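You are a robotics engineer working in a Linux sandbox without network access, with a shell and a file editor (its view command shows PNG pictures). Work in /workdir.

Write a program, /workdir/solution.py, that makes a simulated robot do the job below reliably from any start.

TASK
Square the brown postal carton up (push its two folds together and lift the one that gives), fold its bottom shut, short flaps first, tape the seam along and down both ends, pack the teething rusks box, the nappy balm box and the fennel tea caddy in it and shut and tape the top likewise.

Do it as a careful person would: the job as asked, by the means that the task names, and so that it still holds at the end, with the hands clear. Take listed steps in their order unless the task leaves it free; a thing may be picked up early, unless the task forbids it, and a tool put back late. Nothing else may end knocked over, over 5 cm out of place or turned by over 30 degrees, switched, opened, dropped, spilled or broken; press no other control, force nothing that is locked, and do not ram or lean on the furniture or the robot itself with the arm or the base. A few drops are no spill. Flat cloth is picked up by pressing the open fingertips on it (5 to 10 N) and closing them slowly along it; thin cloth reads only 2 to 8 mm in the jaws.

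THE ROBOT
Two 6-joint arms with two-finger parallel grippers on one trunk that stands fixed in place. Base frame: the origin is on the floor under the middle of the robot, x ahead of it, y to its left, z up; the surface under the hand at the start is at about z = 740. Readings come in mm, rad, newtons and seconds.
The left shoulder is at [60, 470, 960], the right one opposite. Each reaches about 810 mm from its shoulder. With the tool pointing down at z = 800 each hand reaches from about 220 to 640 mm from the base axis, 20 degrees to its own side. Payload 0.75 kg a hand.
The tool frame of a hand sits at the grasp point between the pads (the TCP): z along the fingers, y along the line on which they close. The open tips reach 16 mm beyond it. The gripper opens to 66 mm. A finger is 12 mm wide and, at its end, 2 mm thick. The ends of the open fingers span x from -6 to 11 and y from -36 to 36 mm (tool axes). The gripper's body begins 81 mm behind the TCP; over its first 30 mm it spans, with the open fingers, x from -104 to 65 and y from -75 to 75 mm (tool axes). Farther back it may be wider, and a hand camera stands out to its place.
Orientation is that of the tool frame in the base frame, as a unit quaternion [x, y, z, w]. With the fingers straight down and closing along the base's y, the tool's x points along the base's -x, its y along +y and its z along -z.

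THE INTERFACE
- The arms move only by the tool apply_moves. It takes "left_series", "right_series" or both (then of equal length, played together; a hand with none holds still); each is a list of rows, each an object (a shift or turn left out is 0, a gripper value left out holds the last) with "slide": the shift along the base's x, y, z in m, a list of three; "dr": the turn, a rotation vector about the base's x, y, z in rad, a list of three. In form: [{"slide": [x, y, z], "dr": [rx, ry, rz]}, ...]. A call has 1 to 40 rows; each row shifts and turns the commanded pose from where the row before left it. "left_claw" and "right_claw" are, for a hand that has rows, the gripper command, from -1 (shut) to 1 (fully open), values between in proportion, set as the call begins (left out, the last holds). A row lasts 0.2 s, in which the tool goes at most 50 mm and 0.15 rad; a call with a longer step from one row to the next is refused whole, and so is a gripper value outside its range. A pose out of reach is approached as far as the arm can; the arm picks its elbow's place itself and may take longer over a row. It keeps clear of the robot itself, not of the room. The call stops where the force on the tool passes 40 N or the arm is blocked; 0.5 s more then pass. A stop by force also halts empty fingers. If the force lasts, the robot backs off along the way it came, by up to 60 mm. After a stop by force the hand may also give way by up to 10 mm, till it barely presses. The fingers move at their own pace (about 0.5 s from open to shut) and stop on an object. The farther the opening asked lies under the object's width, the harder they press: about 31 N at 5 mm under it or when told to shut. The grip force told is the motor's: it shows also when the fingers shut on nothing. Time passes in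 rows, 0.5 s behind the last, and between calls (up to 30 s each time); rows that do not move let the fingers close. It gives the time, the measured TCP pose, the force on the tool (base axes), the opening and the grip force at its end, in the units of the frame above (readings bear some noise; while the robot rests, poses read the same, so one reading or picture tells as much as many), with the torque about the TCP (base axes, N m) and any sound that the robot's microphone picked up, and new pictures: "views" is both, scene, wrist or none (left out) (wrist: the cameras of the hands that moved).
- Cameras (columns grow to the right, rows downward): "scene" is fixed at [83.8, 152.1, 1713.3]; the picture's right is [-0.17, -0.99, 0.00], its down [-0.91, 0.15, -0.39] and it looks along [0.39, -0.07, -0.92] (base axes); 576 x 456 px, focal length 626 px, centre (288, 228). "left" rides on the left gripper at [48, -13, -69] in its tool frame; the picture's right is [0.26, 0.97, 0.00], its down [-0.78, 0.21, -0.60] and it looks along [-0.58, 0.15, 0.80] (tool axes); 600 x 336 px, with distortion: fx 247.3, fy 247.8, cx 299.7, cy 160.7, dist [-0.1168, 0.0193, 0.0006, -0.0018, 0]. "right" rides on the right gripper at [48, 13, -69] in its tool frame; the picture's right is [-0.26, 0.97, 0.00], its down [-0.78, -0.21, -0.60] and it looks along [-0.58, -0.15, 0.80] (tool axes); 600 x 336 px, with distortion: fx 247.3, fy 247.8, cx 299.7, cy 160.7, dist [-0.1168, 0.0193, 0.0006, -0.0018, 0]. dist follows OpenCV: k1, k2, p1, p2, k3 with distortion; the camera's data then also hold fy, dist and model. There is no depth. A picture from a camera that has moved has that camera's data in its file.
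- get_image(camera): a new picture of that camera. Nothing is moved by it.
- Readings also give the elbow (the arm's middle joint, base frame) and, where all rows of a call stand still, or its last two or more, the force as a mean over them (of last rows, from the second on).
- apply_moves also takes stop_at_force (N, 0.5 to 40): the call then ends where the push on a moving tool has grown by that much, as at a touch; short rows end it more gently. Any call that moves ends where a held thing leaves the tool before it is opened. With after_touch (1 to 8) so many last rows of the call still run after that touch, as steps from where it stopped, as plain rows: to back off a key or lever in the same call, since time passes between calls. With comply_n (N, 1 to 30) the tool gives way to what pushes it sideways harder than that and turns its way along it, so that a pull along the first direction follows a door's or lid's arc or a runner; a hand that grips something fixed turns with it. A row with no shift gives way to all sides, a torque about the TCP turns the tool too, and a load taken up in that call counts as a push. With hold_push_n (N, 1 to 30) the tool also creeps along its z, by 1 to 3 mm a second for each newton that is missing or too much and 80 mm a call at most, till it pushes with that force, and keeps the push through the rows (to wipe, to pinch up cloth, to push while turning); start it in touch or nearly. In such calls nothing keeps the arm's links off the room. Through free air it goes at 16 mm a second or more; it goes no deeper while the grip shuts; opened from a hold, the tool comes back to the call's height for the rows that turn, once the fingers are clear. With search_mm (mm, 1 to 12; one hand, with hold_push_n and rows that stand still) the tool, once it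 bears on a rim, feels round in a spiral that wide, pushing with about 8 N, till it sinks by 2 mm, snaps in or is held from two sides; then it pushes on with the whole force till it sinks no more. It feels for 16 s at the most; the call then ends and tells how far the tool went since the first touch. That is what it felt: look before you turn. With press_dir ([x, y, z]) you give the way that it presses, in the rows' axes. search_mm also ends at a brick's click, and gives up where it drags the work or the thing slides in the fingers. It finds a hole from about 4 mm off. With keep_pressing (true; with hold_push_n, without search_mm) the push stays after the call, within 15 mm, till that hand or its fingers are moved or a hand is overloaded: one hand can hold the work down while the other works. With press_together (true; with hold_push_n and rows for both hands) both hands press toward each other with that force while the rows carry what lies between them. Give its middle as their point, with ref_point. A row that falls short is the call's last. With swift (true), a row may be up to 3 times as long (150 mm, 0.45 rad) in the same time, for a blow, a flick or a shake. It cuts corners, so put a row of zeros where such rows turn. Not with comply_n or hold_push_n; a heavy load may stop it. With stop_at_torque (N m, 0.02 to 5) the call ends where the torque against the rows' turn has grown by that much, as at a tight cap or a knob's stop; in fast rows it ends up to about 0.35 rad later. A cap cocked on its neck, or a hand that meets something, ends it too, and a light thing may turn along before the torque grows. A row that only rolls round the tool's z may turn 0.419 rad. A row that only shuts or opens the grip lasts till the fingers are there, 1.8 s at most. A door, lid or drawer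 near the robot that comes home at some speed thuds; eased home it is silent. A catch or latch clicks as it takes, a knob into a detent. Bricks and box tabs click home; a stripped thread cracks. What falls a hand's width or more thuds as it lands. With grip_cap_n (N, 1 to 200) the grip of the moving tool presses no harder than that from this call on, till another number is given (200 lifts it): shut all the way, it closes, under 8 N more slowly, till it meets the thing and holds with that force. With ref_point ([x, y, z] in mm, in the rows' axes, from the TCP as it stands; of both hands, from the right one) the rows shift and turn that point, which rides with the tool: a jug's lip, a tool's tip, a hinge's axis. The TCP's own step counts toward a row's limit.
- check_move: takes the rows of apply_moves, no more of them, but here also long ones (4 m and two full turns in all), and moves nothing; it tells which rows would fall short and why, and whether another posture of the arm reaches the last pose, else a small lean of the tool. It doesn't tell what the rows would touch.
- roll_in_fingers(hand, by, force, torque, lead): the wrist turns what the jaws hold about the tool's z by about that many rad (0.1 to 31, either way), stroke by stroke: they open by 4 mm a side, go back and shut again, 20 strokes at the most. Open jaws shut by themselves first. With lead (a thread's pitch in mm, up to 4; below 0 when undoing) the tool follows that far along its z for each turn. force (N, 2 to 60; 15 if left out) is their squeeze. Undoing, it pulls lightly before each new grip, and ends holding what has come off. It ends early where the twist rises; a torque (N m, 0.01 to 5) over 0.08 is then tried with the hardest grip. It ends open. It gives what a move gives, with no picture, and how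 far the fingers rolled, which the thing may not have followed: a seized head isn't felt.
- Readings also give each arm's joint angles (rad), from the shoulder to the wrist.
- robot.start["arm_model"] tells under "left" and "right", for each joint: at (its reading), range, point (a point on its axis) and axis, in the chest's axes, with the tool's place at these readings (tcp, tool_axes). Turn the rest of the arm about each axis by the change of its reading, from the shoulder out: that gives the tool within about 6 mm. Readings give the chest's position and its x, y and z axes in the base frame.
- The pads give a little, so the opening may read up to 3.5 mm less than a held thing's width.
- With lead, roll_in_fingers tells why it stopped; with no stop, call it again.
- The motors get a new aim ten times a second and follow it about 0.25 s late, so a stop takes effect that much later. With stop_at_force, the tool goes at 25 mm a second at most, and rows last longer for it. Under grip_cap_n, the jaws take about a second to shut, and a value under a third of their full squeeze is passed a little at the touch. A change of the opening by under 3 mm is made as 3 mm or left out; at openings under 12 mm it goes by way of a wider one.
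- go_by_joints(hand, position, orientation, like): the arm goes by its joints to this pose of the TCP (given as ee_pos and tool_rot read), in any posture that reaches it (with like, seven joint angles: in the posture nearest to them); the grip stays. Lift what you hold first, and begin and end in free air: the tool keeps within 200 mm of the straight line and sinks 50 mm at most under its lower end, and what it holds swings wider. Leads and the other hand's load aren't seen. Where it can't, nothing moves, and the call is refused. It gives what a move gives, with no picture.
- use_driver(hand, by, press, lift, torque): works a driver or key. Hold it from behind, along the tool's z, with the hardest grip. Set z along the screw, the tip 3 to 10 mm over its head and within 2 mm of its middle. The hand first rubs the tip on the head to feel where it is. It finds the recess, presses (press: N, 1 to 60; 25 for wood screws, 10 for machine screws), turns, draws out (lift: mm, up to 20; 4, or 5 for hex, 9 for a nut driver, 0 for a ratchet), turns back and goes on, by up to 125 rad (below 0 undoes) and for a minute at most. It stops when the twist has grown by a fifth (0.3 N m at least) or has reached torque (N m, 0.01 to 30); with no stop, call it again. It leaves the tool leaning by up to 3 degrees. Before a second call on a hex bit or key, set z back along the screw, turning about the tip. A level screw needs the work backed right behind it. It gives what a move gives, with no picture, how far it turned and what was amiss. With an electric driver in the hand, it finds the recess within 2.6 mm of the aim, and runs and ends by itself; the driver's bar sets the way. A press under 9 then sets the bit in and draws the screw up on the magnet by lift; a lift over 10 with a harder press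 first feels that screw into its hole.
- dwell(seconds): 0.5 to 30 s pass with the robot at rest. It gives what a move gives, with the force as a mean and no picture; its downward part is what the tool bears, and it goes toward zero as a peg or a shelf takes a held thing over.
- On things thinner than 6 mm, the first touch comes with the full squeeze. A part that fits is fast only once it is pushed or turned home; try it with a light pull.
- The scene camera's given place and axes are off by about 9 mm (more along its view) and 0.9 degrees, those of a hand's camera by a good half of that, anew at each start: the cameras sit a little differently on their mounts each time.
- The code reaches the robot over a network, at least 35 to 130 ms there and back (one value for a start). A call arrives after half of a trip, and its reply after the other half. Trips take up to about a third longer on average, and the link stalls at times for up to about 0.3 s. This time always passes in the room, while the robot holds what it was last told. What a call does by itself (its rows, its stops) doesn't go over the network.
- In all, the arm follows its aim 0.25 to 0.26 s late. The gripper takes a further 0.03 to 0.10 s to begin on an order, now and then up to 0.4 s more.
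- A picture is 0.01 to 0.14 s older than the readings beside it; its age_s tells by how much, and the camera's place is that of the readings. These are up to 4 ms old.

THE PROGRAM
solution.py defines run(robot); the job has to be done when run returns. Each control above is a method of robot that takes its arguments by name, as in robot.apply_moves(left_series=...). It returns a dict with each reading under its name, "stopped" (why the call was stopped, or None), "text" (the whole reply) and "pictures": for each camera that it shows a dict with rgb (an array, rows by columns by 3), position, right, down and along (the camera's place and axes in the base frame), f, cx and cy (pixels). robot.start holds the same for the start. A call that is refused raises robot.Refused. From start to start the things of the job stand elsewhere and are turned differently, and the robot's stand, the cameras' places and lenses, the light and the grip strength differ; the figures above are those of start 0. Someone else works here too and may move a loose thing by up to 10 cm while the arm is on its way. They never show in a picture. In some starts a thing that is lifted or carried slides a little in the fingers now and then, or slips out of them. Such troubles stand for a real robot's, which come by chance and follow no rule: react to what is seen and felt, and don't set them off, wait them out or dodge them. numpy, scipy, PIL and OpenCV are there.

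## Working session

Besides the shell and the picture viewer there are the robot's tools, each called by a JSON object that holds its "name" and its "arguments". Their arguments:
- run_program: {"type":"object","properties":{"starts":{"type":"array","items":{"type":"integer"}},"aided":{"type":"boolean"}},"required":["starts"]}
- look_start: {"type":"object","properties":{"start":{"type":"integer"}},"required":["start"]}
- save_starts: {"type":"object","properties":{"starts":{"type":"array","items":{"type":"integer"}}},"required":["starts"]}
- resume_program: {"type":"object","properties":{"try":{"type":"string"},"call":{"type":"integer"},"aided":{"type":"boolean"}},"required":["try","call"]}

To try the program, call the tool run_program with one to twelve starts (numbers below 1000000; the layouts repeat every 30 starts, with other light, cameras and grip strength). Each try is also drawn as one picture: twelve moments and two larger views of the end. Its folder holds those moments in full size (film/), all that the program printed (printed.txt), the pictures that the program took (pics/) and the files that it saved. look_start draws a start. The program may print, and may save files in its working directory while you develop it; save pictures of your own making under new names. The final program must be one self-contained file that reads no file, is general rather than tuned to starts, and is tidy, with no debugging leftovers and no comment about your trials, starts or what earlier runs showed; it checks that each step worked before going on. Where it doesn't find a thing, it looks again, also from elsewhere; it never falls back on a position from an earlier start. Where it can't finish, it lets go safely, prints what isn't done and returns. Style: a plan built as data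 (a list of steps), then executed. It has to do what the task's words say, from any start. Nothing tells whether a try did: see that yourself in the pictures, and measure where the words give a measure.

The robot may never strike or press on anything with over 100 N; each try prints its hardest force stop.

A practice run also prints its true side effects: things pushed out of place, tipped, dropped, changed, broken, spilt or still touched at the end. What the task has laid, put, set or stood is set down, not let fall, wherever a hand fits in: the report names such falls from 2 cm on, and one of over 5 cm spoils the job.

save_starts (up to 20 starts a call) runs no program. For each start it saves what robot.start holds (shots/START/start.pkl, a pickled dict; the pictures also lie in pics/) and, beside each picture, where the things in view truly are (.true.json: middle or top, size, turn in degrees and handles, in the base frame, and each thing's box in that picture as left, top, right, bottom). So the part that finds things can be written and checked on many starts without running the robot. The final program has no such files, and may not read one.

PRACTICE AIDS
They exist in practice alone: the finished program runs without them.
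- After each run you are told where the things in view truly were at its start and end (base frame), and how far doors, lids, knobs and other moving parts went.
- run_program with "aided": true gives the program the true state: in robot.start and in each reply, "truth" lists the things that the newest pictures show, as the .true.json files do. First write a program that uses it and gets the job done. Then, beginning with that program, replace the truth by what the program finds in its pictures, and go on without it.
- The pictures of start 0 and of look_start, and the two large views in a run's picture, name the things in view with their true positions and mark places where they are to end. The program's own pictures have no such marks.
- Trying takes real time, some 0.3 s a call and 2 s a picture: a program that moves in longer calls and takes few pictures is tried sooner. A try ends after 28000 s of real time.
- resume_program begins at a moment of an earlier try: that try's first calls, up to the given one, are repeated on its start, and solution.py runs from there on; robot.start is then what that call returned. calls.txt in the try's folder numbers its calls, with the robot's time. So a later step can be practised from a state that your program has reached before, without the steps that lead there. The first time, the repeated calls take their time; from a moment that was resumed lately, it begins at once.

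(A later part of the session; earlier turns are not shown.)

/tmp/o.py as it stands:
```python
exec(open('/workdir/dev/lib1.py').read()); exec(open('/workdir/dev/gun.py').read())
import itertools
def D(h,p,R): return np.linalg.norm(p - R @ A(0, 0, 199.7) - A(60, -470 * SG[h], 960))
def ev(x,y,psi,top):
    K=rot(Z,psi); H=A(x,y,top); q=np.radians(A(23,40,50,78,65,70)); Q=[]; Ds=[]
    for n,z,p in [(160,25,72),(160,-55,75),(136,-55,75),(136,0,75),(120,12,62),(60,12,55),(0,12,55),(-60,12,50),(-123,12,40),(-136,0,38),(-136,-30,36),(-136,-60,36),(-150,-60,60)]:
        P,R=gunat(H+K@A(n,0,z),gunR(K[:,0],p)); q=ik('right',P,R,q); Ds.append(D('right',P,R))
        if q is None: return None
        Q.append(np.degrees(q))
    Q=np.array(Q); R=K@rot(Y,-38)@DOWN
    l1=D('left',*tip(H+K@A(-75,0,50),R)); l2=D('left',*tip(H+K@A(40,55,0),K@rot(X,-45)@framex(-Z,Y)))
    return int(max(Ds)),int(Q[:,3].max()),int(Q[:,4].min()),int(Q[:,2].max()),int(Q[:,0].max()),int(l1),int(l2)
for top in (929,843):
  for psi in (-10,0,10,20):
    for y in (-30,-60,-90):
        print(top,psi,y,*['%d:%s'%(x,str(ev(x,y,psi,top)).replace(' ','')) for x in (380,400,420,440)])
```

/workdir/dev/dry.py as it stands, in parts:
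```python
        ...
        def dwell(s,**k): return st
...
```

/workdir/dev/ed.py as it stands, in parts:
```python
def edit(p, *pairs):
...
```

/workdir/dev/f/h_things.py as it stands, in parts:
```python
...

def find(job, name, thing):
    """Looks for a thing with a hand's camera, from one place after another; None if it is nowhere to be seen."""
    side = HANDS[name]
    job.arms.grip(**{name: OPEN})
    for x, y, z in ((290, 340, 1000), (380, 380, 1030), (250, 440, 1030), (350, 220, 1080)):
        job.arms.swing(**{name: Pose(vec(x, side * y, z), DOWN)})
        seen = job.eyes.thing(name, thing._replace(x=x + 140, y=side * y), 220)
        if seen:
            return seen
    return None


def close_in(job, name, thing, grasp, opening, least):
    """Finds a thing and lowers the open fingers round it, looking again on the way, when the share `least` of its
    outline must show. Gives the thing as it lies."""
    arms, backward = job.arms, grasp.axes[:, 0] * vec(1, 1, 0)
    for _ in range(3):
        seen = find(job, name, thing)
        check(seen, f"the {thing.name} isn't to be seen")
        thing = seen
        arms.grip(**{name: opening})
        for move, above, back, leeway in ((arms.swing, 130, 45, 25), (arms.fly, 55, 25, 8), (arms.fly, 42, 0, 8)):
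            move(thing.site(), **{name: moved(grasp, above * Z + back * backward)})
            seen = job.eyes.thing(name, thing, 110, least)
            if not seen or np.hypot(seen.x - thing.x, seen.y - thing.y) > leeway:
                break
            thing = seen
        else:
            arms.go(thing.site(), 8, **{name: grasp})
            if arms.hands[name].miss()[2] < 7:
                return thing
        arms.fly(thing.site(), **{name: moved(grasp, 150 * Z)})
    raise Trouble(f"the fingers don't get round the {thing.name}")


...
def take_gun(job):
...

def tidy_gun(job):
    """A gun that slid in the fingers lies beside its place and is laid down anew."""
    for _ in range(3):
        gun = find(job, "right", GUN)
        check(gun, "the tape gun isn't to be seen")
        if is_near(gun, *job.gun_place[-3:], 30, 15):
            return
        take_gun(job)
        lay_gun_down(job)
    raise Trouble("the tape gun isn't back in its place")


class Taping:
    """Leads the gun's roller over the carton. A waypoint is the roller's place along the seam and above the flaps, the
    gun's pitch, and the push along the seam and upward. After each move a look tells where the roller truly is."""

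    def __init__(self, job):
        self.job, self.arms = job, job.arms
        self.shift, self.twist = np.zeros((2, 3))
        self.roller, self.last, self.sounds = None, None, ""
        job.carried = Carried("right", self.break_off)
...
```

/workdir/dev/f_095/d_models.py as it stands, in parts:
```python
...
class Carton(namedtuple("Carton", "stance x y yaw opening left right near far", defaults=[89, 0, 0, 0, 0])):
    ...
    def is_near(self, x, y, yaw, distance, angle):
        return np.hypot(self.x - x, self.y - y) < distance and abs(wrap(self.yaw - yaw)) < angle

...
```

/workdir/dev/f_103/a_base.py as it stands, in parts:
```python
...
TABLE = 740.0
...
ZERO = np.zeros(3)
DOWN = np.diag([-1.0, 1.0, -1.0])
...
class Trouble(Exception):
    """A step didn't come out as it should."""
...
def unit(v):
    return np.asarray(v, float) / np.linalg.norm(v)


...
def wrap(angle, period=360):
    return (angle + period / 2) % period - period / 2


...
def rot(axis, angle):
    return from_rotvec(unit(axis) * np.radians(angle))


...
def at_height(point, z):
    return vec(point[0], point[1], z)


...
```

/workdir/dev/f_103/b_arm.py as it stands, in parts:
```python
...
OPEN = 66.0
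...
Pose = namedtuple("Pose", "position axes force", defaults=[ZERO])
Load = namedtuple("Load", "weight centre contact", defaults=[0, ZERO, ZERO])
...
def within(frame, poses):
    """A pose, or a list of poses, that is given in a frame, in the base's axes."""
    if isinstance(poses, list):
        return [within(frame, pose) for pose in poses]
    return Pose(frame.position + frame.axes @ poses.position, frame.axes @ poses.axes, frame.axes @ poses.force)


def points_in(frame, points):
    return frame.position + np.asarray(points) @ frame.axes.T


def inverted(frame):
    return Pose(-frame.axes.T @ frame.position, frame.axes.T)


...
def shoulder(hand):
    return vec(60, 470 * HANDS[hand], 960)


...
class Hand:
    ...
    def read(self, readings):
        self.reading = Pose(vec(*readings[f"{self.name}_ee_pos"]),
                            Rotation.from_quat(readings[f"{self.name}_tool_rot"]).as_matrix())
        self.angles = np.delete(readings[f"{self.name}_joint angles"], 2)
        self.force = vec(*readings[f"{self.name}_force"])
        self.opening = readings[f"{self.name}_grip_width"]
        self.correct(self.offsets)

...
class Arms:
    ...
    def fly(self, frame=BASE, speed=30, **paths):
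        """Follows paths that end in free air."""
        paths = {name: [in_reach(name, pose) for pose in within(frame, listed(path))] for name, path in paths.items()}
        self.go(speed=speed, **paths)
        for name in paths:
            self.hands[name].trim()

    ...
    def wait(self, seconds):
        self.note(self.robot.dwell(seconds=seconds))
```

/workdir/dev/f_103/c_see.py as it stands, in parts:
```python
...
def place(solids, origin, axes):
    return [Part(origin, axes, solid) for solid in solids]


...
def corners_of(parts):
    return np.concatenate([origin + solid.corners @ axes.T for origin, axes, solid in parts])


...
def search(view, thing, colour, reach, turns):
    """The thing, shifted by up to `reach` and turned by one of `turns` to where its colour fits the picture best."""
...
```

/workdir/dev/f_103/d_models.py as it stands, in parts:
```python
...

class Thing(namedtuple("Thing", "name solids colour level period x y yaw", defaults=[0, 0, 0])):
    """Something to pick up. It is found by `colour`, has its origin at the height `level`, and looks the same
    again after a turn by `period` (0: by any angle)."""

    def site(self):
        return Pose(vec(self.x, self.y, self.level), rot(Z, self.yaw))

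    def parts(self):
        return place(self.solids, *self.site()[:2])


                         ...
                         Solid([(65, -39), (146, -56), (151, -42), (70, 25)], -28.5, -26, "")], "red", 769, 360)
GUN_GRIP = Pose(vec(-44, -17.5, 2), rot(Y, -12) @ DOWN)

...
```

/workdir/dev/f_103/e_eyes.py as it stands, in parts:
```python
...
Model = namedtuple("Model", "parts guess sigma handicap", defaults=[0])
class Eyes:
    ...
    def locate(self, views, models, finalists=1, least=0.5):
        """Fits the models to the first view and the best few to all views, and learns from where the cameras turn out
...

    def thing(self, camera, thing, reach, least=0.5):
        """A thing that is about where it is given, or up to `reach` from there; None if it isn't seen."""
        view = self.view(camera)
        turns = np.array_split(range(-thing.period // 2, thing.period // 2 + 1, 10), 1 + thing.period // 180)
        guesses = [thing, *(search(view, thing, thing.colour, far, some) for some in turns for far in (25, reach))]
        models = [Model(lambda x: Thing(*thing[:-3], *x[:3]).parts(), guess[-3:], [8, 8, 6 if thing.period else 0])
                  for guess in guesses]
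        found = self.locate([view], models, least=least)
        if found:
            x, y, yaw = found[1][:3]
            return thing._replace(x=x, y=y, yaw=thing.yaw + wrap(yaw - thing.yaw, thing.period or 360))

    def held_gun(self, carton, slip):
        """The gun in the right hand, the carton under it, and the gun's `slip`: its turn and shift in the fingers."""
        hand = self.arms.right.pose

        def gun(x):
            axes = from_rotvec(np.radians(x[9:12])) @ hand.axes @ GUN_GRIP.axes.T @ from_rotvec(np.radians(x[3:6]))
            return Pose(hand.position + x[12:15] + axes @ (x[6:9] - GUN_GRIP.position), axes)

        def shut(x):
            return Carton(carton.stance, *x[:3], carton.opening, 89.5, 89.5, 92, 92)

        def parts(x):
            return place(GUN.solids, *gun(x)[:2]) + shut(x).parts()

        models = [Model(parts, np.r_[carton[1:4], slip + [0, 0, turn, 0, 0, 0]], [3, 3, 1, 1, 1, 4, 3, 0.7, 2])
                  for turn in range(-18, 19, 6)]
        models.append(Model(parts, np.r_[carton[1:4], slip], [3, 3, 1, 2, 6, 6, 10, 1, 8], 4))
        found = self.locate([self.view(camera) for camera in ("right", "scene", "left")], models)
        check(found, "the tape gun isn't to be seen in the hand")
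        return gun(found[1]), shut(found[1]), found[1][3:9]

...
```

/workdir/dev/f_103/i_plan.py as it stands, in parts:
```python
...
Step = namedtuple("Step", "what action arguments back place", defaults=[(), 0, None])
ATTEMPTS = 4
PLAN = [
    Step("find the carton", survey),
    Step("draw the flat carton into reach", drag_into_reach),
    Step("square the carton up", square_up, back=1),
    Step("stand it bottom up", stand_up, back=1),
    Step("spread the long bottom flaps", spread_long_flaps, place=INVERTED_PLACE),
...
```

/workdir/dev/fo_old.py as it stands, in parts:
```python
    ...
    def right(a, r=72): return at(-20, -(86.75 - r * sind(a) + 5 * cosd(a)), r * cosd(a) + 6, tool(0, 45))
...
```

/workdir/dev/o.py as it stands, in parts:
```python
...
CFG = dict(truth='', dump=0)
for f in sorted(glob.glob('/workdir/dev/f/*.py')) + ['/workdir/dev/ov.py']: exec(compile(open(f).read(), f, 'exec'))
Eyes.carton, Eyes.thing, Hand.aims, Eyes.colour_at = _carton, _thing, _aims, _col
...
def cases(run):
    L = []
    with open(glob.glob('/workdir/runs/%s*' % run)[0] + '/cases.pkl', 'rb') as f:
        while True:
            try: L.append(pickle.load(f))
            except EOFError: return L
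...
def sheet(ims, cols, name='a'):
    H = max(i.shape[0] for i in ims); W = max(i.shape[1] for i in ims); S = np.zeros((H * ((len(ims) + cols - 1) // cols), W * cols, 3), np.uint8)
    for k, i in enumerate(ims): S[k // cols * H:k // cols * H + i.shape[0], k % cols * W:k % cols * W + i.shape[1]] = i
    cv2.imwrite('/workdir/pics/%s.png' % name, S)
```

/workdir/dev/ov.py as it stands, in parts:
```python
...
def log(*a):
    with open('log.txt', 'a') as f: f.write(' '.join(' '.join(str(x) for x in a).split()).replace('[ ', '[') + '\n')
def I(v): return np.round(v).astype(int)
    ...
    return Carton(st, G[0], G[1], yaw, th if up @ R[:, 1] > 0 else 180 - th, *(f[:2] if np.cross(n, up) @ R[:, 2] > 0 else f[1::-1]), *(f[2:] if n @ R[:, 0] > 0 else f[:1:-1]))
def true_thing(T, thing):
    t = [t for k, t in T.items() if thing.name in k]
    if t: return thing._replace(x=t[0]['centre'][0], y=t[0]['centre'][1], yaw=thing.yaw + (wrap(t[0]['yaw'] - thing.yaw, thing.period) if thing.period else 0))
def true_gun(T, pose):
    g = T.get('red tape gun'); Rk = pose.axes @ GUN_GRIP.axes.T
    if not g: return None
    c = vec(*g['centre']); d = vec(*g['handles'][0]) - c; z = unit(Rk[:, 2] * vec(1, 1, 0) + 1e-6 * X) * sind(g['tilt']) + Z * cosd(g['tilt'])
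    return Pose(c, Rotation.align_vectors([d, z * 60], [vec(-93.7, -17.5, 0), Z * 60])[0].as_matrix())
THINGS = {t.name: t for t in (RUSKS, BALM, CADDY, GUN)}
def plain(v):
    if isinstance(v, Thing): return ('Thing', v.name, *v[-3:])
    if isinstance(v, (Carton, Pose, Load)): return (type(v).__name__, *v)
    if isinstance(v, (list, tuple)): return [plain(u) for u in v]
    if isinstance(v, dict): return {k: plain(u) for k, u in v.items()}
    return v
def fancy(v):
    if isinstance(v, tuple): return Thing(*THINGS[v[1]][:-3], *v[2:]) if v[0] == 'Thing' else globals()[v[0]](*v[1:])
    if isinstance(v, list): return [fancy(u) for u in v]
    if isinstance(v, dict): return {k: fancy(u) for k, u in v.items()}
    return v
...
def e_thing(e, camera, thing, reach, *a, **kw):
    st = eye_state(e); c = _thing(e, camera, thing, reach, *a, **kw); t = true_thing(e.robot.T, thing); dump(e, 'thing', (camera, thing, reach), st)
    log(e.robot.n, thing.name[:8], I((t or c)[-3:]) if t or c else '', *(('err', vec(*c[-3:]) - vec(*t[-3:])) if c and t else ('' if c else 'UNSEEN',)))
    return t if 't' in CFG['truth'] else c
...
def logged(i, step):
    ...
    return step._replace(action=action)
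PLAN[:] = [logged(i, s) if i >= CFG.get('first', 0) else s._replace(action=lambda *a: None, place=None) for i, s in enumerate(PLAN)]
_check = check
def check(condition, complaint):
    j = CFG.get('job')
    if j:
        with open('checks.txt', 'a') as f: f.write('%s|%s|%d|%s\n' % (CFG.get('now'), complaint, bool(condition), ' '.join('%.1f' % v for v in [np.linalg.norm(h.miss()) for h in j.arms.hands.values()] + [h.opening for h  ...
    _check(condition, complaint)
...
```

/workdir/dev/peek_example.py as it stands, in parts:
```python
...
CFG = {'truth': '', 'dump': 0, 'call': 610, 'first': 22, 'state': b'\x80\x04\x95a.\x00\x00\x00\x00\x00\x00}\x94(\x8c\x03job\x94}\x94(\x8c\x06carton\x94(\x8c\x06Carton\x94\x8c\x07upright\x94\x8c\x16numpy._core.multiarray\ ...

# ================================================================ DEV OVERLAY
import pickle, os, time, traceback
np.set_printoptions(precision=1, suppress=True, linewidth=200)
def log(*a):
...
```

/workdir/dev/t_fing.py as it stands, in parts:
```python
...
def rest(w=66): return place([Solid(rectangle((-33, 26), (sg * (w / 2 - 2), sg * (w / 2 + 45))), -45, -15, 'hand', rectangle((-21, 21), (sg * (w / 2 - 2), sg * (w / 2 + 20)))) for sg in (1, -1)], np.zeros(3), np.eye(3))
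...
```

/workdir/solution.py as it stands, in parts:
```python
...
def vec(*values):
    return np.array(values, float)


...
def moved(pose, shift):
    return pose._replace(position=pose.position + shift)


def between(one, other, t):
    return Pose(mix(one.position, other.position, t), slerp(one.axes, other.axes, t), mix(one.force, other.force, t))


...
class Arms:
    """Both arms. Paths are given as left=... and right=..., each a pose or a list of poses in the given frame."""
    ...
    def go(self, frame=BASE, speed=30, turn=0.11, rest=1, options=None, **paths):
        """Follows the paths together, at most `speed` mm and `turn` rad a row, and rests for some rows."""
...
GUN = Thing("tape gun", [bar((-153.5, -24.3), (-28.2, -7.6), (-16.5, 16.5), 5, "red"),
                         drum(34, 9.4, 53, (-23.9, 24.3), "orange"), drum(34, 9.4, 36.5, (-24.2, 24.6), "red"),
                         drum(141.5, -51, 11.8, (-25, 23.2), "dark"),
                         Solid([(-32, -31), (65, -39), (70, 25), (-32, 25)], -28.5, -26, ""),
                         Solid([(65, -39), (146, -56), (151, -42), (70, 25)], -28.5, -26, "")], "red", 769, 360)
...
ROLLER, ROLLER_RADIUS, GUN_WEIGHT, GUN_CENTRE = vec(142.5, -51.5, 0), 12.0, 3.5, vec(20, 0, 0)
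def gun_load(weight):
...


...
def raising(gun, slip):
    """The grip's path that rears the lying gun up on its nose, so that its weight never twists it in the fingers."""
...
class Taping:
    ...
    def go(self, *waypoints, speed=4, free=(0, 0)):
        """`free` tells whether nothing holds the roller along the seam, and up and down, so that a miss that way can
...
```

```bash
cd /workdir && ls runs/106_start135; cat runs/106_start135/printed.txt | cut -c1-220 | head -30; python3 - <<'E'
exec(open('/workdir/dev/o.py').read())
ims=[]
for run in ('108_start158','105_start135'):
    L=[c for c in cases(run) if c['kind']=='thing' and c['n']>280][:4]
    for C in L:
        g=C['T'].get('red tape gun'); print(run,C['n'],g and {k:g[k] for k in ('centre','yaw','tilt','handles') if k in g})
        ims.append(cv2.imdecode(C['pics']['right']['rgb'],1)[...,::-1])
sheet([ims[0],ims[2],ims[4],ims[5]],2)
E
```

```text
calls.txt
film
film.png
pics
printed.txt
solution.py
after 502.4 [387.9, -435.1, 1020.0] 0.0 18.3 None None [([635.0, -402.0, 789.0], 170.0, 90)]
after 504.1 [387.9, -435.1, 1020.1] 0.0 18.5 None None [([635.0, -402.0, 789.0], 170.0, 90)]
108_start158 319 {'centre': [333.0, -563.0, 767.0], 'yaw': 136.0, 'tilt': 174, 'handles': [[389.0, -640.0, 758.0]]}
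108_start158 321 {'centre': [333.0, -563.0, 767.0], 'yaw': 136.0, 'tilt': 174, 'handles': [[389.0, -640.0, 758.0]]}
108_start158 323 {'centre': [333.0, -563.0, 767.0], 'yaw': 136.0, 'tilt': 174, 'handles': [[389.0, -640.0, 758.0]]}
108_start158 325 {'centre': [333.0, -563.0, 767.0], 'yaw': 136.0, 'tilt': 174, 'handles': [[389.0, -640.0, 758.0]]}
105_start135 317 {'centre': [635.0, -402.0, 789.0], 'yaw': 170.0, 'tilt': 90, 'handles': [[727.0, -417.0, 772.0]]}
105_start135 319 {'centre': [635.0, -402.0, 789.0], 'yaw': 170.0, 'tilt': 90, 'handles': [[727.0, -417.0, 772.0]]}
105_start135 321 {'centre': [635.0, -402.0, 789.0], 'yaw': 170.0, 'tilt': 90, 'handles': [[727.0, -417.0, 772.0]]}
105_start135 323 {'centre': [635.0, -402.0, 789.0], 'yaw': 170.0, 'tilt': 90, 'handles': [[727.0, -417.0, 772.0]]}
```

View /workdir/pics/a.png

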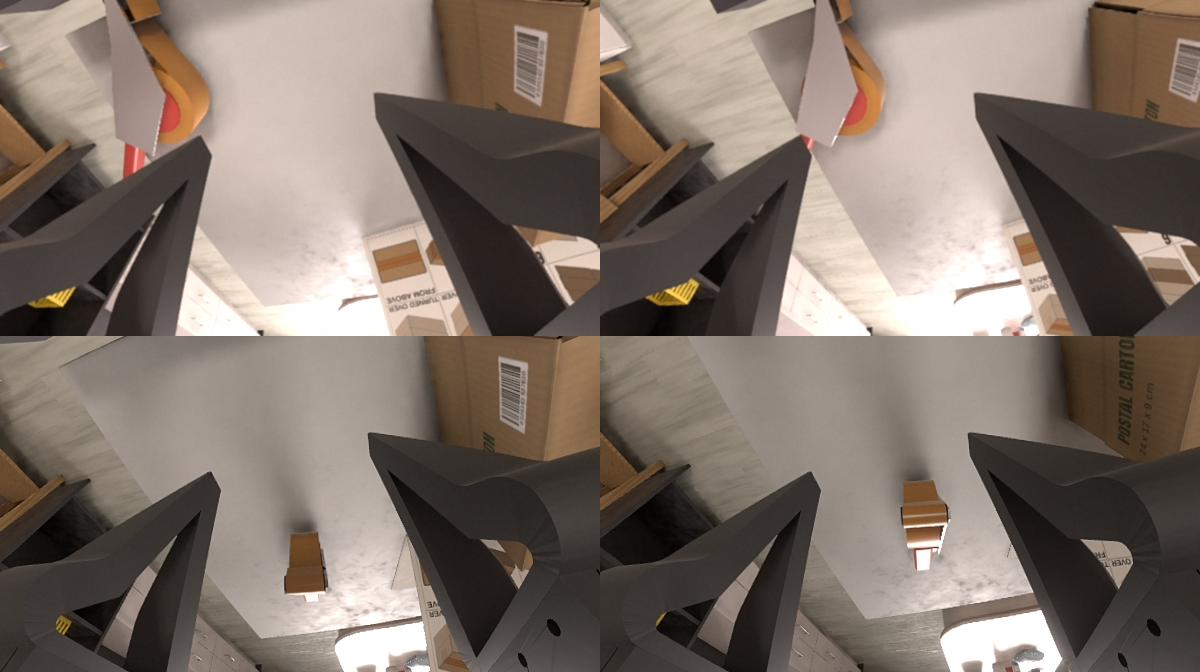

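```bash
cd /workdir && cp solution.py dev/sol_dev_108.py && python3 - <<'E'
src=''.join(open(f).read().rstrip()+'\n\n\n' for f in sorted(__import__('glob').glob('/workdir/dev/f/*.py')))
src+='''
def run(robot):
    r = robot.dwell(seconds=0.5)
    def show(r, tag):
        T = {t['name']: t for t in robot.get_image(camera='right').get('truth', [])}
        g = T.get('red tape gun'); R = Rotation.from_quat(r['right_tool_rot']).as_matrix(); p = vec(*r['right_ee_pos'])
        print(tag, p.round(), 'w', r['right_grip_width'], 'g', r['right_grasp_force'], 'F', r['right_force'], 'M', r['right_ft_torque'], g and ((R.T @ (vec(*g['centre']) - p)).round(), (R.T @ (vec(*g['handles'][0]) - p)).round(), g['tilt']), r['stopped'], r.get('heard'))
    show(r, 'start')
    robot.start = {**robot.start, **r}
    arms = Arms(robot); arms.right.load = gun_load(GUN_WEIGHT); arms.right.holds = True
    path = raising(GUN._replace(x=405, y=-386, yaw=32), np.zeros(6))[::-1]
    a, b = arms.right.goal, moved(path[0], 60 * Z)
    for pose in [between(a, b, t) for t in (.25, .5, .75, 1)] + [moved(path[0], h * Z) for h in (45, 30, 15, 0)]:
        try: arms.go(speed=20, right=pose)
        except Trouble as x: print(x); show(robot.dwell(seconds=0.5), 'lost'); return
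        show(robot.dwell(seconds=0.5), 'ok')
'''
open('solution.py','w').write(src)
E
```

```text
(no output)
```

{"name": "resume_program", "arguments": {"try": "runs/108_start158", "call": 274, "aided": true}}

```text
start 158: the program ran to its end; ended at 543 s after 20 calls; force stops 0; side effects: none; picture: runs/109_start158/film.png
truly, at the start (base frame, mm): brown postal carton middle [434.0, 19.0, 742.0], turned -74.0 degrees; teething rusks box middle [552.0, 276.0, 779.0], turned -96.0 degrees; brown postal carton inside top [391.0, 6.0, 828.0], turned -74.0 degrees; nappy balm box middle [378.0, 293.0, 761.0], turned -92.0 degrees; fennel tea caddy middle [465.0, 284.0, 780.0], turned -96.0 degrees; brown postal carton back bottom flap middle [392.0, -171.0, 752.0], turned to 0.0 degrees (shut 90.0, open 0.0); brown postal carton front bottom flap middle [344.0, -8.0, 742.0], turned to 0.0 degrees (shut 90.0, open 0.0); brown postal carton left bottom flap middle [338.0, 27.0, 749.0], turned to 0.0 degrees (shut 90.0, open 0.0); cream goods tray middle [467.0, 284.0, 747.0], turned -96.0 degrees; brown postal carton back wall middle [482.0, -144.0, 752.0], turned to 178.0 degrees (shut 90.0, open 0.0); brown postal carton left wall middle [424.0, 52.0, 749.0], turned to 2.0 degrees (shut 90.0, open 0.0); brown postal carton back top flap middle [572.0, -118.0, 752.0], turned to 0.0 degrees (shut 90.0, open 0.0); brown postal carton front top flap middle [524.0, 45.0, 742.0], turned to 0.0 degrees (shut 90.0, open 0.0); brown postal carton left top flap middle [510.0, 78.0, 749.0], turned to 0.0 degrees (shut 90.0, open 0.0); red tape gun middle [405.0, -388.0, 769.0], turned 32.0 degrees; postal carton leaflet middle [758.0, -88.0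, 873.0], turned -80.0 degrees
truly, at the end (base frame, mm): brown postal carton middle [371.0, 14.0, 876.0], turned -169.0 degrees; teething rusks box middle [552.0, 276.0, 779.0], turned -96.0 degrees; brown postal carton inside top [387.0, -71.0, 921.0], turned -169.0 degrees; nappy balm box middle [378.0, 293.0, 761.0], turned -92.0 degrees; fennel tea caddy middle [465.0, 284.0, 780.0], turned -96.0 degrees; brown postal carton front bottom flap middle [379.0, -28.0, 927.0], turned to 90.4 degrees (shut 90.0, open 0.0); brown postal carton right bottom flap middle [307.0, -88.0, 919.0], turned to 96.0 degrees (shut 90.0, open 0.0); brown postal carton left bottom flap middle [461.0, -55.0, 918.0], turned to 96.7 degrees (shut 90.0, open 0.0); brown postal carton back bottom flap middle [389.0, -115.0, 927.0], turned to 90.1 degrees (shut 90.0, open 0.0); brown postal carton right wall middle [264.0, -95.0, 876.0], turned to 87.8 degrees (shut 90.0, open 0.0); brown postal carton left wall middle [504.0, -49.0, 876.0], turned to 87.8 degrees (shut 90.0, open 0.0); brown postal carton front top flap middle [371.0, 13.0, 783.0], turned to 1.3 degrees (shut 90.0, open 0.0); brown postal carton back wall middle [397.0, -157.0, 876.0], turned to 92.2 degrees (shut 90.0, open 0.0); brown postal carton right top flap middle [264.0, -94.0, 787.0], turned to 0.0 degrees (shut 90.0, open 0.0); brown postal carton left top flap middle [504.0, -49.0, 787.0], turned to -0.0 degrees (shut 90.0, open 0.0); brown postal carton back top flap middle [397.0, -158.0, 783.0], turned to -0.3 degrees (shut 90.0, open 0.0)
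truly, parts that move: brown postal carton back bottom flap turns from 90 (shut) to 0 (open) degrees: 0 at the start, -34 to 90.5 on the way, 90.1 at the end; brown postal carton front bottom flap turns from 90 (shut) to 0 (open) degrees: 0 at the start, -32.2 to 90.5 on the way, 90.4 at the end; brown postal carton left bottom flap turns from 90 (shut) to 0 (open) degrees: 0 at the start, 0 to 158.5 on the way, 96.7 at the end; brown postal carton back wall turns from 90 (shut) to 0 (open) degrees: 178 at the start, 48.8 to 178 on the way, 92.2 at the end; brown postal carton left wall turns from 90 (shut) to 0 (open) degrees: 2 at the start, 2 to 131.2 on the way, 87.8 at the end; brown postal carton back top flap turns from 90 (shut) to 0 (open) degrees: 0 at the start, -1.1 to 1.3 on the way, -0.3 at the end; brown postal carton front top flap turns from 90 (shut) to 0 (open) degrees: 0 at the start, -0.3 to 2.2 on the way, 1.3 at the end; brown postal carton left top flap turns from 90 (shut) to 0 (open) degrees: 0 at the start, 0 to 0 on the way, -0 at the end
start [ 253. -298. 1184.] w 23.2 g 33.2 F [-4.4, 0.9, -6.1] M [0.01, 0.11, -0.14] (array([-44.,  18.,  12.]), array([49., 11., -8.]), 89) None None
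ok [ 296. -329. 1166.] w 23.2 g 33.3 F [-3.9, 1.7, -5.7] M [-0.18, 0.17, -0.11] (array([-44.,  18.,  11.]), array([49., 12., -7.]), 91) None None
ok [ 337. -359. 1141.] w 23.2 g 33.2 F [-6.3, 3.3, -6.0] M [-0.03, 0.11, -0.3] (array([-43.,  19.,  11.]), array([49., 12., -7.]), 91) None None
ok [ 379. -389. 1118.] w 23.2 g 32.9 F [-7.9, 3.5, -5.5] M [-0.05, 0.14, -0.3] (array([-44.,  19.,  11.]), array([49., 12., -8.]), 92) None None
ok [ 419. -419. 1092.] w 23.2 g 32.3 F [-7.7, 3.7, -4.7] M [0.05, 0.15, -0.04] (array([-44.,  20.,  10.]), array([49., 12., -8.]), 92) None None
ok [ 418. -418. 1077.] w 23.2 g 32.9 F [1.8, -0.9, -0.4] M [0.15, 0.22, 0.14] (array([-45.,  20.,  10.]), array([49., 12., -8.]), 92) None None
stopped in row 2 (right hand): the held thing left the tool; the commanded pose is now the measured one
lost [ 418. -418. 1066.] w 0.0 g 25.9 F [-0.4, 0.9, -0.5] M [-0.12, -0.01, -0.12] None None None
```

```bash
cd /workdir && cp dev/sol_dev_108.py solution.py && rm -rf dev/f_108 && cp -r dev/f dev/f_108 && cat dev/f/c_see.py
```

```text
# ---------------------------------------------------------------- fitting models to pictures

# Log colour ratios (red to green, green to blue) against the table's, and how far off that hue a pixel may be.
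TINTS = {
    "kraft": ((0.17, 0.245), 0.35),
    "red": ((0.75, 0.06), 0.25),
    "orange": ((0.32, 0.47), 0.25),
    "yellow": ((0.14, 0.72), 0.2),
    "green": ((-0.21, 0.33), 0.35),
    "blue": ((-0.25, -0.27), 0.35),
}


class Solid:
    """A convex body from a polygon at height z0 up to a like one at z1. Its colour is a name or "" for any."""

    def __init__(self, polygon, z0, z1, colour, top=None):
        count = len(polygon)
        low = np.c_[polygon, np.full(count, z0)]
        high = np.c_[polygon if top is None else top, np.full(count, z1)]
        self.colour = colour
        self.corners = np.r_[low, high].astype(float)
        self.middle = self.corners.mean(0)
        sides = np.cross(np.roll(low, -1, 0) - low, high - low)
        sides = sides / np.linalg.norm(sides, axis=1)[:, None] * np.sign(((low - self.middle) * sides).sum(1))[:, None]
        self.normals = np.r_[sides, [-Z, Z]]
        self.offsets = np.r_[(low * sides).sum(1), -z0, z1]
        i = np.arange(count)
        j = (i + 1) % count
        # An edge is given by its two corners and its two faces.
        self.edges = np.r_[np.c_[i, j, i, 0 * i + count], np.c_[i + count, j + count, i, 0 * i + count + 1],
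                           np.c_[j, j + count, i, j]]
        bent = (self.normals[self.edges[:, 2]] * self.normals[self.edges[:, 3]]).sum(1) < 0.5
        self.creased = bent & (np.ptp(self.corners, axis=0).min() > 8) & (colour != "dark")


Part = namedtuple("Part", "origin axes solid")


def rectangle(x, y):
    return [(x[0], y[0]), (x[1], y[0]), (x[1], y[1]), (x[0], y[1])]


def block(x, y, z, colour=""):
    return Solid(rectangle(x, y), *z, colour)


def drum(x, y, radius, z, colour=""):
    return Solid([(x + radius * cosd(a), y + radius * sind(a)) for a in range(0, 360, 12)], *z, colour)


def bar(x, y, z, radius, colour=""):
    """A block whose edges along x are rounded."""
    solid = Solid([(np.clip(999 * cosd(a), y[0] + radius, y[1] - radius) + radius * cosd(a),
                    np.clip(999 * sind(a), z[0] + radius, z[1] - radius) + radius * sind(a))
                   for a in range(15, 360, 30)], *x, colour)
    solid.corners, solid.normals = np.roll(solid.corners, 1, 1), np.roll(solid.normals, 1, 1)
    solid.middle = solid.corners.mean(0)
    return solid


def place(solids, origin, axes):
    return [Part(origin, axes, solid) for solid in solids]


def cast(parts, eye, rays):
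    """For each ray from the eye: the distance to the first part, that part's index (-1: none) and its normal there."""
    reach = np.full(len(rays), np.inf)
    which = np.full(len(rays), -1)
    normal = np.zeros((len(rays), 3))
    for k, (origin, axes, solid) in enumerate(parts):
        normals = solid.normals @ axes.T
        slope = rays @ normals.T
        t = (solid.offsets - normals @ (eye - origin)) / np.where(np.abs(slope) < 1e-9, 1e-9, slope)
        enter = np.where(slope < 0, t, -np.inf)
        first = enter.max(1)
        hit = (first < np.where(slope >= 0, t, np.inf).min(1)) & (first > 0) & (first < reach)
        reach[hit], which[hit], normal[hit] = first[hit], k, normals[enter.argmax(1)[hit]]
    return reach, which, normal


class View:
    """An undistorted picture with its camera. A camera's error is six numbers: a turn about `pivot` and a shift.
    `blind` lists the parts that hide something."""

    def __init__(self, picture, white=None):
        self.K = vec([picture["f"], 0, picture["cx"]], [0, picture.get("fy", picture["f"]), picture["cy"]], [0, 0, 1])
        self.rgb = np.ascontiguousarray(picture["rgb"])
        if picture.get("dist") is not None:
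            self.rgb = cv2.undistort(self.rgb, self.K, vec(*picture["dist"]))
        self.size = vec(*self.rgb.shape[1::-1])
        self.eye = self.pivot = vec(*picture["position"])
        self.axes = Rotation.from_matrix(np.c_[picture["right"], picture["down"], picture["along"]]).as_matrix()
        self.blind = []
        self.maps = {}
        logs = np.log(cv2.GaussianBlur(self.rgb.astype(np.float32), (0, 0), 0.7) + 6)
        self.light, self.warm, self.sunny = logs.mean(2), logs[..., 0] - logs[..., 1], logs[..., 1] - logs[..., 2]
        self.white = self.table_tint() if white is None else white
        self.warm -= self.white[0]
        self.sunny -= self.white[1]

    def table_tint(self):
        """The commonest tint among the brighter parts of the table top."""
        pixels = self.project(vec(*[(x, y, TABLE) for x in range(220, 640, 8) for y in range(-560, 500, 8)]))
        pixels = pixels[self.inside(pixels)]
        light = self.read(self.light, pixels)
        tints = np.c_[self.read(self.warm, pixels), self.read(self.sunny, pixels)][light >= np.median(light)]
        seed = tints[np.argsort(tints.sum(1))[len(tints) // 5]]
        for _ in range(4):
            seed = np.median(tints[np.linalg.norm(tints - seed, axis=1) < 0.08], axis=0)
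        return seed

    def camera(self, error=None):
        if error is None:
            return self.eye, self.axes
        turn = from_rotvec(np.radians(error[:3]))
        return self.pivot + turn @ (self.eye - self.pivot) + error[3:], turn @ self.axes

    def correct(self, error):
        self.eye, self.axes = self.camera(error)

    def into(self, frame, pivot):
        self.eye, self.axes, _ = within(frame, Pose(self.eye, self.axes))
        self.pivot = pivot

    def project(self, points, error=None):
        eye, axes = self.camera(error)
        seen = (points - eye) @ axes @ self.K.T
        return seen[..., :2] / np.maximum(seen[..., 2:], 1e-3)

    def rays(self, pixels, error=None):
        rays = np.c_[pixels, np.ones(len(pixels))] @ np.linalg.inv(self.K).T @ self.camera(error)[1].T
        return rays / np.linalg.norm(rays, axis=1)[:, None]

    def inside(self, pixels):
        return ((pixels > 3) & (pixels < self.size - 4)).all(-1)

    @staticmethod
    def read(image, pixels):
        grid = pixels.astype(np.float32).reshape(-1, pixels.shape[-2], 2)
        values = cv2.remap(image, grid[..., 0], grid[..., 1], cv2.INTER_LINEAR, borderMode=cv2.BORDER_REPLICATE)
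        return values.reshape(pixels.shape[:-1])

    def likeness(self, colour):
        """How much each pixel looks like that colour, from 0 to 1."""
        if colour == "dark":
            return -1.5 * self.light
        if colour not in self.maps:
            (a, b), wide = TINTS[colour]
            along = (self.warm * a + self.sunny * b) / (a * a + b * b)
            aside = np.abs(self.warm * b - self.sunny * a) / (a * a + b * b)
            like = ramp(along, 0, 1) * ramp(aside, 2 * wide, wide) * (ramp(along, 2.8, 2) if colour == "kraft" else 1)
            self.maps[colour] = like.astype(np.float32)
        return self.maps[colour]


def corners_of(parts):
    return np.concatenate([origin + solid.corners @ axes.T for origin, axes, solid in parts])


Outline = namedtuple("Outline", "ends share normal colour")


def points_on(parts, ends, share):
    corners = corners_of(parts)
    return corners[ends[:, 0]] + (corners[ends[:, 1]] - corners[ends[:, 0]]) * share[:, None]


def outline(view, parts, error, spacing):
    """Points on the visible edges: the edge's corners, how far along it, the outward normal in the picture, and the
    colour that ends there ("" where only the shading changes)."""
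    eye = view.camera(error)[0]
    edges, first = [], 0
    for k, (origin, axes, solid) in enumerate(parts):
        facing = solid.normals @ (axes.T @ (eye - origin)) > solid.offsets
        one, other = facing[solid.edges[:, 2]], facing[solid.edges[:, 3]]
        rows = np.c_[solid.edges[:, :2] + first, np.full(len(one), k), one != other]
        edges.append(rows[(one != other) | (one & other & solid.creased)])
        first += len(solid.corners)
    edges = np.concatenate(edges)
    a, b = corners_of(parts)[edges[:, :2].T]
    sight = eye - (a + b) / 2
    length = np.linalg.norm(np.cross(b - a, sight), axis=1) / (sight ** 2).sum(1) * view.K[0, 0]
    counts = np.minimum(60, length / spacing + 0.6).astype(int)
    share = np.concatenate([(np.arange(count) + 0.5) / max(count, 1) for count in counts])
    edges = np.repeat(edges, counts, axis=0)
    ends, index, rim = edges[:, :2], edges[:, 2], edges[:, 3] > 0

    points = points_on(parts, ends, share)
    pixels = view.project(points, error)
    along = view.project(points_on(parts, ends, share + 0.01), error) - pixels
    normal = np.c_[along[:, 1], -along[:, 0]] / (np.linalg.norm(along, axis=1)[:, None] + 1e-9)
    middles = np.array([origin + axes @ solid.middle for origin, axes, solid in parts])
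    inward = view.project(points + 0.02 * (middles[index] - points), error) - pixels
    normal *= np.where((inward * normal).sum(1) > 0, -1, 1)[:, None]

    everything = parts + view.blind
    depth = np.linalg.norm(points - eye, axis=1)
    visible = view.inside(pixels) & (cast(everything, eye, (points - eye) / depth[:, None])[0] > depth - 1)
    beside = np.clip(5 * view.K[0, 0] / depth, 2, 5)[:, None] * normal
    behind, which, far_normal = cast(everything, eye, view.rays(pixels + beside, error))
    near_normal = cast(parts, eye, view.rays(pixels - beside, error))[2]
    colours = np.array([part.solid.colour for part in everything] + ["none"])
    differs = colours[which] != colours[index]
    shaded = (np.abs(behind - depth) > 25) | ((far_normal * near_normal).sum(1) < 0.8)
    keep = visible & (which < len(parts)) & (differs | shaded)
    return Outline(ends[keep], share[keep], normal[keep], np.where(rim & differs, colours[index], "")[keep])


def steps_near(view, pixels, normal, colours, reach):
    """The four clearest steps in the picture along each normal: how many pixels away, and how clear (0 to 1)."""
    offsets = np.arange(-reach - 2, reach + 2.1, 0.5)
    tangent = np.c_[-normal[:, 1], normal[:, 0]]

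    def fall(image, k):
        line = pixels[k, None] + offsets[:, None] * normal[k, None]
        profile = sum(view.read(image, line + aside * tangent[k, None]) for aside in (-2, 0, 2)) / 3
        return profile[:, :-4] - profile[:, 4:]

    steep = np.zeros((len(pixels), len(offsets) - 4))
    for colour in set(colours):
        k = colours == colour
        if colour:
            steep[k] = fall(view.likeness(colour), k) / 0.25
        else:
            steep[k] = np.sqrt(sum(fall(image, k) ** 2 for image in (view.light, view.warm, view.sunny))) / 0.09
    before, here, after = steep[:, :-2], steep[:, 1:-1], steep[:, 2:]
    peaks = np.where((here > before) & (here >= after) & (here > 0.2), here, 0)
    best = np.argsort(-peaks, 1)[:, :4]
    before, here, after, peaks = (np.take_along_axis(v, best, 1) for v in (before, here, after, peaks))
    between = 0.25 * np.clip((before - after) / np.minimum(before - 2 * here + after, -1e-6), -1, 1)
    return offsets[3:-3][best] + between, peaks ** 2 / (1 + peaks ** 2)


Fit = namedtuple("Fit", "x cov found score")


def fit(views, model, guess, cov, start=None):
    """Moves a model's parameters, known with this covariance, until its edges lie on those in the pictures.

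    model(x) gives the parts, and `views` maps the place in x of each camera's error to its view. The result has the
    parameters, their covariance, the share of the outline that was found in each view, and a score to compare by."""
    variances, directions = np.linalg.eigh(cov)
    root = (directions * np.sqrt(np.abs(variances)))[:, variances > 1e-8]
    strayed = np.linalg.pinv(root) @ ((guess if start is None else start) - guess)
    random, count = np.random.default_rng(0), len(strayed)
    for farthest, tries, spacing in ((45, 120, 8), (10, 10, 5), (4, 1, 5))[0 if start is None else 1:]:
        x = guess + root @ strayed
        parts, nudged = model(x), [(near, model(near)) for near in x + 0.05 * root.T]
        rows = []
        for k, view in views.items():
            ends, share, normal, colours = outline(view, parts, x[k:k + 6], spacing)
            if len(ends):
                pixels = view.project(points_on(parts, ends, share), x[k:k + 6])
                shifted = vec(*[view.project(points_on(other, ends, share), near[k:k + 6]) for near, other in nudged])
                slopes = ((shifted - pixels) * normal).sum(2).T / 0.05
                reach = np.clip(2.5 * np.sqrt((slopes ** 2).sum(1).mean()), 4, farthest)
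                rows.append((slopes, *steps_near(view, pixels, normal, colours, reach), np.full(len(ends), reach),
                             (colours != "") | (colours == "").all(), np.full(len(ends), k)))
        if not rows:
            return Fit(guess, cov, np.zeros(len(views)), 0.0)
        slopes, steps, clear, reach, rim, source = map(np.concatenate, zip(*rows))
        weight = np.where(rim, 1, 0.5) / 6
        products = (slopes[:, :, None] * slopes[:, None]).reshape(len(slopes), -1)
        moves = random.normal(size=(tries, count))
        moves *= np.minimum(1, 0.6 * reach.max() / np.sqrt(((moves @ slopes.T) ** 2).mean(1) + 1e-9))[:, None]
        moves[0] = 0
        for width in np.geomspace(max(1.5, reach.max() / 4), 1.2, 12):
            miss = steps - (moves @ slopes.T)[..., None]
            pull = clear * np.exp(-0.5 * (miss / width) ** 2)
            support = pull.sum(2)
            pull *= (weight / (support + 0.2) / width ** 2)[..., None]
            curvature = (pull.sum(2) @ products).reshape(tries, count, -1) + np.eye(count)
            moves += np.linalg.solve(curvature, ((pull * miss).sum(2) @ slopes - strayed - moves)[..., None])[..., 0]
        scores = np.log1p(support / 0.2) @ weight - 0.5 * ((strayed + moves) ** 2).sum(1)
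        best = np.argmax(scores)
        strayed = strayed + moves[best]
    found = vec(*[((support[best] > 0.15) & rim)[source == k].sum() / max(1, rim[source == k].sum()) for k in views])
    score = scores[best] - 0.8 * weight.sum()
    return Fit(guess + root @ strayed, root @ np.linalg.inv(curvature[best]) @ root.T, found, score)


def search(view, thing, colour, reach, turns):
    """The thing, shifted by up to `reach` and turned by one of `turns` to where its colour fits the picture best."""
    corners = corners_of([part for part in thing.parts() if part.solid.colour == colour])
    middle = vec(thing.x, thing.y, corners[:, 2].mean())
    radius = 1.3 * np.linalg.norm(corners - middle, axis=1).max()
    step = radius / 24
    offsets = step * np.arange(-24 - int(reach / step), 25 + int(reach / step))
    plane = middle + np.stack(np.meshgrid(offsets, offsets, [0], indexing="ij"), -1).reshape(-1, 3)
    rays = (plane - view.eye) / np.linalg.norm(plane - view.eye, axis=1)[:, None]
    pixels, shape = view.project(plane), (len(offsets), -1)
    seen = (view.inside(pixels) & (cast(view.blind, view.eye, rays)[1] < 0)).reshape(shape).astype(np.float32)
    like = seen * view.read(view.likeness(colour), pixels.reshape(*shape, 2))
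    central = rays[np.abs(plane - middle).max(1) < 24.5 * step]

    def mean(mask):
        total, count = (cv2.matchTemplate(image, mask, cv2.TM_CCORR) for image in (like, seen))
        return total / (count + 0.15 * mask.sum() + 1e-6)

    finds = []
    for turn in turns:
        turned = thing._replace(yaw=thing.yaw + turn)
        parts = turned.parts()
        coloured = vec(*[part.solid.colour == colour for part in parts], False)
        mask = coloured[cast(parts, view.eye, central)[1]].reshape(49, 49).astype(np.float32)
        score = mean(mask) - mean(cv2.dilate(mask, np.ones((7, 7))) - mask)
        shift = offsets[24 + np.array(np.unravel_index(score.argmax(), score.shape))]
        finds.append((score.max(), turned._replace(x=thing.x + shift[0], y=thing.y + shift[1])))
    return max(finds, key=lambda find: find[0])[1]
```

```bash
cd /workdir && python3 - <<'E'
exec(open('dev/ed.py').read())
edit('d_models.py',
('class Thing(namedtuple(', 'RUSKS = '),
'''class Thing(namedtuple("Thing", "name solids colour level period roll pitch x y yaw", defaults=[0] * 5)):
    """Something to pick up. It is found by `colour`, has its origin at the height `level`, and looks the same
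    again after a turn by `period` (0: by any angle). `roll` and `pitch` tell which way up it rests."""

    def site(self):
        return Pose(vec(self.x, self.y, self.level), rot(Z, self.yaw))

    def tilt(self):
        return Pose(ZERO, rot(Y, self.pitch) @ rot(X, self.roll))

    def parts(self):
        return place(self.solids, *within(self.site(), self.tilt())[:2])


''',
'''GUN_GRIP = Pose(''',
'''# Once it has fallen, it may also lie plate up, or stand on its roll or on its roller.
GUN_RESTS = [GUN, GUN._replace(level=767, roll=180, pitch=-6), GUN._replace(level=789, roll=-90, pitch=-21),
             GUN._replace(level=789, roll=90, pitch=-5)]
GUN_GRIP = Pose(''')
edit('e_eyes.py',
('    def thing(self', '    def held_gun'),
'''    def thing(self, camera, expected, reach, least=0.5):
        """A thing that rests as one of the expected, about there or up to `reach` away; None if it isn't seen."""
        def model(thing):
            return Model(lambda x: Thing(*thing[:-3], *x[:3]).parts(), thing[-3:], [8, 8, 6 if period else 0])

        view, period = self.view(camera), expected[0].period
        turns = np.array_split(range(-period // 2, period // 2 + 1, 10), 1 + period // 180)
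        guesses = [*expected, *(search(view, thing, thing.colour, far, some)
                                for thing in expected for some in turns for far in (25, reach))]
        found = self.locate([view], [model(thing) for thing in guesses], least=least)
        if found:
            (x, y, yaw), before = found[1][:3], expected[0].yaw
            return guesses[found[0]]._replace(x=x, y=y, yaw=before + wrap(yaw - before, period or 360))

''')
edit('h_things.py',
'def find(job, name, thing):','def find(job, name, *rests):',
'job.eyes.thing(name, thing._replace(x=x + 140, y=side * y), 220)','job.eyes.thing(name, [thing._replace(x=x + 140, y=side * y) for thing in rests], 220)',
'job.eyes.thing(name, thing, 110, least)','job.eyes.thing(name, [thing], 110, least)',
('def tidy_gun(job):','class Taping:'),
'''TURNING_SPOT = {"x": 450, "y": -400, "yaw": 0}
# For each roll at which a fallen gun rests: the roll and pitch from which it drops into the next better rest.
TIPPED = {180: (265, 10), -90: (-32, -3), 90: (32, -3)}


def drag_gun(job, gun):
    """Drags the gun back to its place by its handle or, if it doesn't lie on its plate, rolls it on by a quarter."""
    def on_table(gun):
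        return moved(within(gun.site(), gun.tilt()), (TABLE + 1 - corners_of(gun.parts())[:, 2].min()) * Z)

    arms, handle = job.arms, gun.tilt().axes @ vec(-60, -18, 0)
    outward = gun.site().axes.T @ at_height(points_in(gun.site(), handle) - shoulder("right"), 0)
    lean = np.clip((np.linalg.norm(outward) - 520) / 5, 0, 24) * unit(outward)[0]
    grasp = Pose(handle, rot(Y, -lean) @ DOWN)
    gun = close_in(job, "right", gun, grasp, 60, least=0.38)
    arms.grip(right=0)
    check(14 < arms.right.opening < 40, "the tape gun's handle isn't in the fingers")
    stations = [gun._replace(yaw=wrap(gun.yaw)), gun._replace(**TURNING_SPOT)]
    if gun.roll:
        stations.append(stations[-1]._replace(roll=TIPPED[gun.roll][0], pitch=TIPPED[gun.roll][1]))
    else:
        stations.append(job.gun_place)
    states = [Thing(*gun[:-5], *state) for one, other in zip(stations, stations[1:])
              for state in np.linspace(one[-5:], other[-5:], 12)]
    grip = within(inverted(gun.tilt()), grasp)
    arms.go(speed=10, turn=0.08, rest=2, right=[within(on_table(state), grip) for state in states])
    arms.grip(right=OPEN)
    backed = moved(arms.right.goal, -70 * arms.right.goal.axes[:, 2])
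    arms.fly(speed=12, right=[backed, moved(backed, 120 * Z)])


def tidy_gun(job):
    """A gun that slid in the fingers, or out of them, is brought back to its place."""
    for _ in range(5):
        gun = find(job, "right", *GUN_RESTS)
        check(gun, "the tape gun isn't to be seen")
        if not gun.roll and is_near(gun, *job.gun_place[-3:], 30, 15):
            return
        drag_gun(job, gun)
    raise Trouble("the tape gun isn't back in its place")


''')
edit('dev/ov.py',
('def true_thing(', 'def true_gun('),
'''def true_thing(T, thing):
    if isinstance(thing, list): thing = thing[0]
    t = [t for k, t in T.items() if thing.name in k]
    if not t: return None
    t = t[0]; yaw = thing.yaw + (wrap(t['yaw'] - thing.yaw, thing.period) if thing.period else 0)
    if thing.name == 'tape gun':
        tilt = t.get('tilt', 0); d = vec(*t['handles'][0]) - t['centre']
        thing = GUN_RESTS[0 if tilt < 40 else 1 if tilt > 140 else 2 if d[2] > -22 else 3]
    return thing._replace(x=t['centre'][0], y=t['centre'][1], yaw=yaw)
''',
"return ('Thing', v.name, *v[-3:])","return ('Thing', v.name, *v[2:])",
"return Thing(*THINGS[v[1]][:-3], *v[2:]) if","return Thing(*THINGS[v[1]][:2 - len(v)], *v[2:]) if",
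"""    log(e.robot.n, thing.name[:8], I((t or c)[-3:]) if t or c else '', *(('err', vec(*c[-3:]) - vec(*t[-3:])) if c and t else ('' if c else 'UNSEEN',)))""",
"""    g = e.robot.T.get('red tape gun') if len(thing) > 1 else None
    log(e.robot.n, thing[0].name[:8], I((t or c)[-3:]) if t or c else '', *(('err', vec(*c[-3:]) - vec(*t[-3:])) if c and t else ('' if c else 'UNSEEN',)), *(('roll', t and t.roll, c and c.roll, g and (g.get('tilt'), g['centre'][2], g['handles'][0][2])) if len(thing) > 1 else ()))""",
"PLAN[:] = [logged(",
'''def drop_test(job):
    arms = job.arms; rng = np.random.default_rng(CFG['seed']); CFG['seed'] += 1
    take_gun(job); pose = arms.right.goal; g = within(pose, inverted(GUN_GRIP))
    arms.go(speed=20, right=Pose(pose.position + rng.uniform(10, 50) * Z, rot(g.axes[:, 2], -rng.uniform(0, 14)) @ pose.axes))
    arms.right.load, job.carried = Load(), None
    arms.grip(right=rng.choice([30, 66])); arms.wait(2); log('DROPPED')
    arms.fly(right=moved(arms.right.goal, 80 * Z))
if CFG.get('drops'):
    PLAN[CFG['first']:] = [Step('drop', drop_test), Step('tidy', tidy_gun)] * CFG['drops']; ATTEMPTS = 2
PLAN[:] = [logged(''')
E
dev/B truth=t from=108_start158:9 drops=6 seed=1
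```

```text
resume /workdir/runs/108_start158 call 151
```

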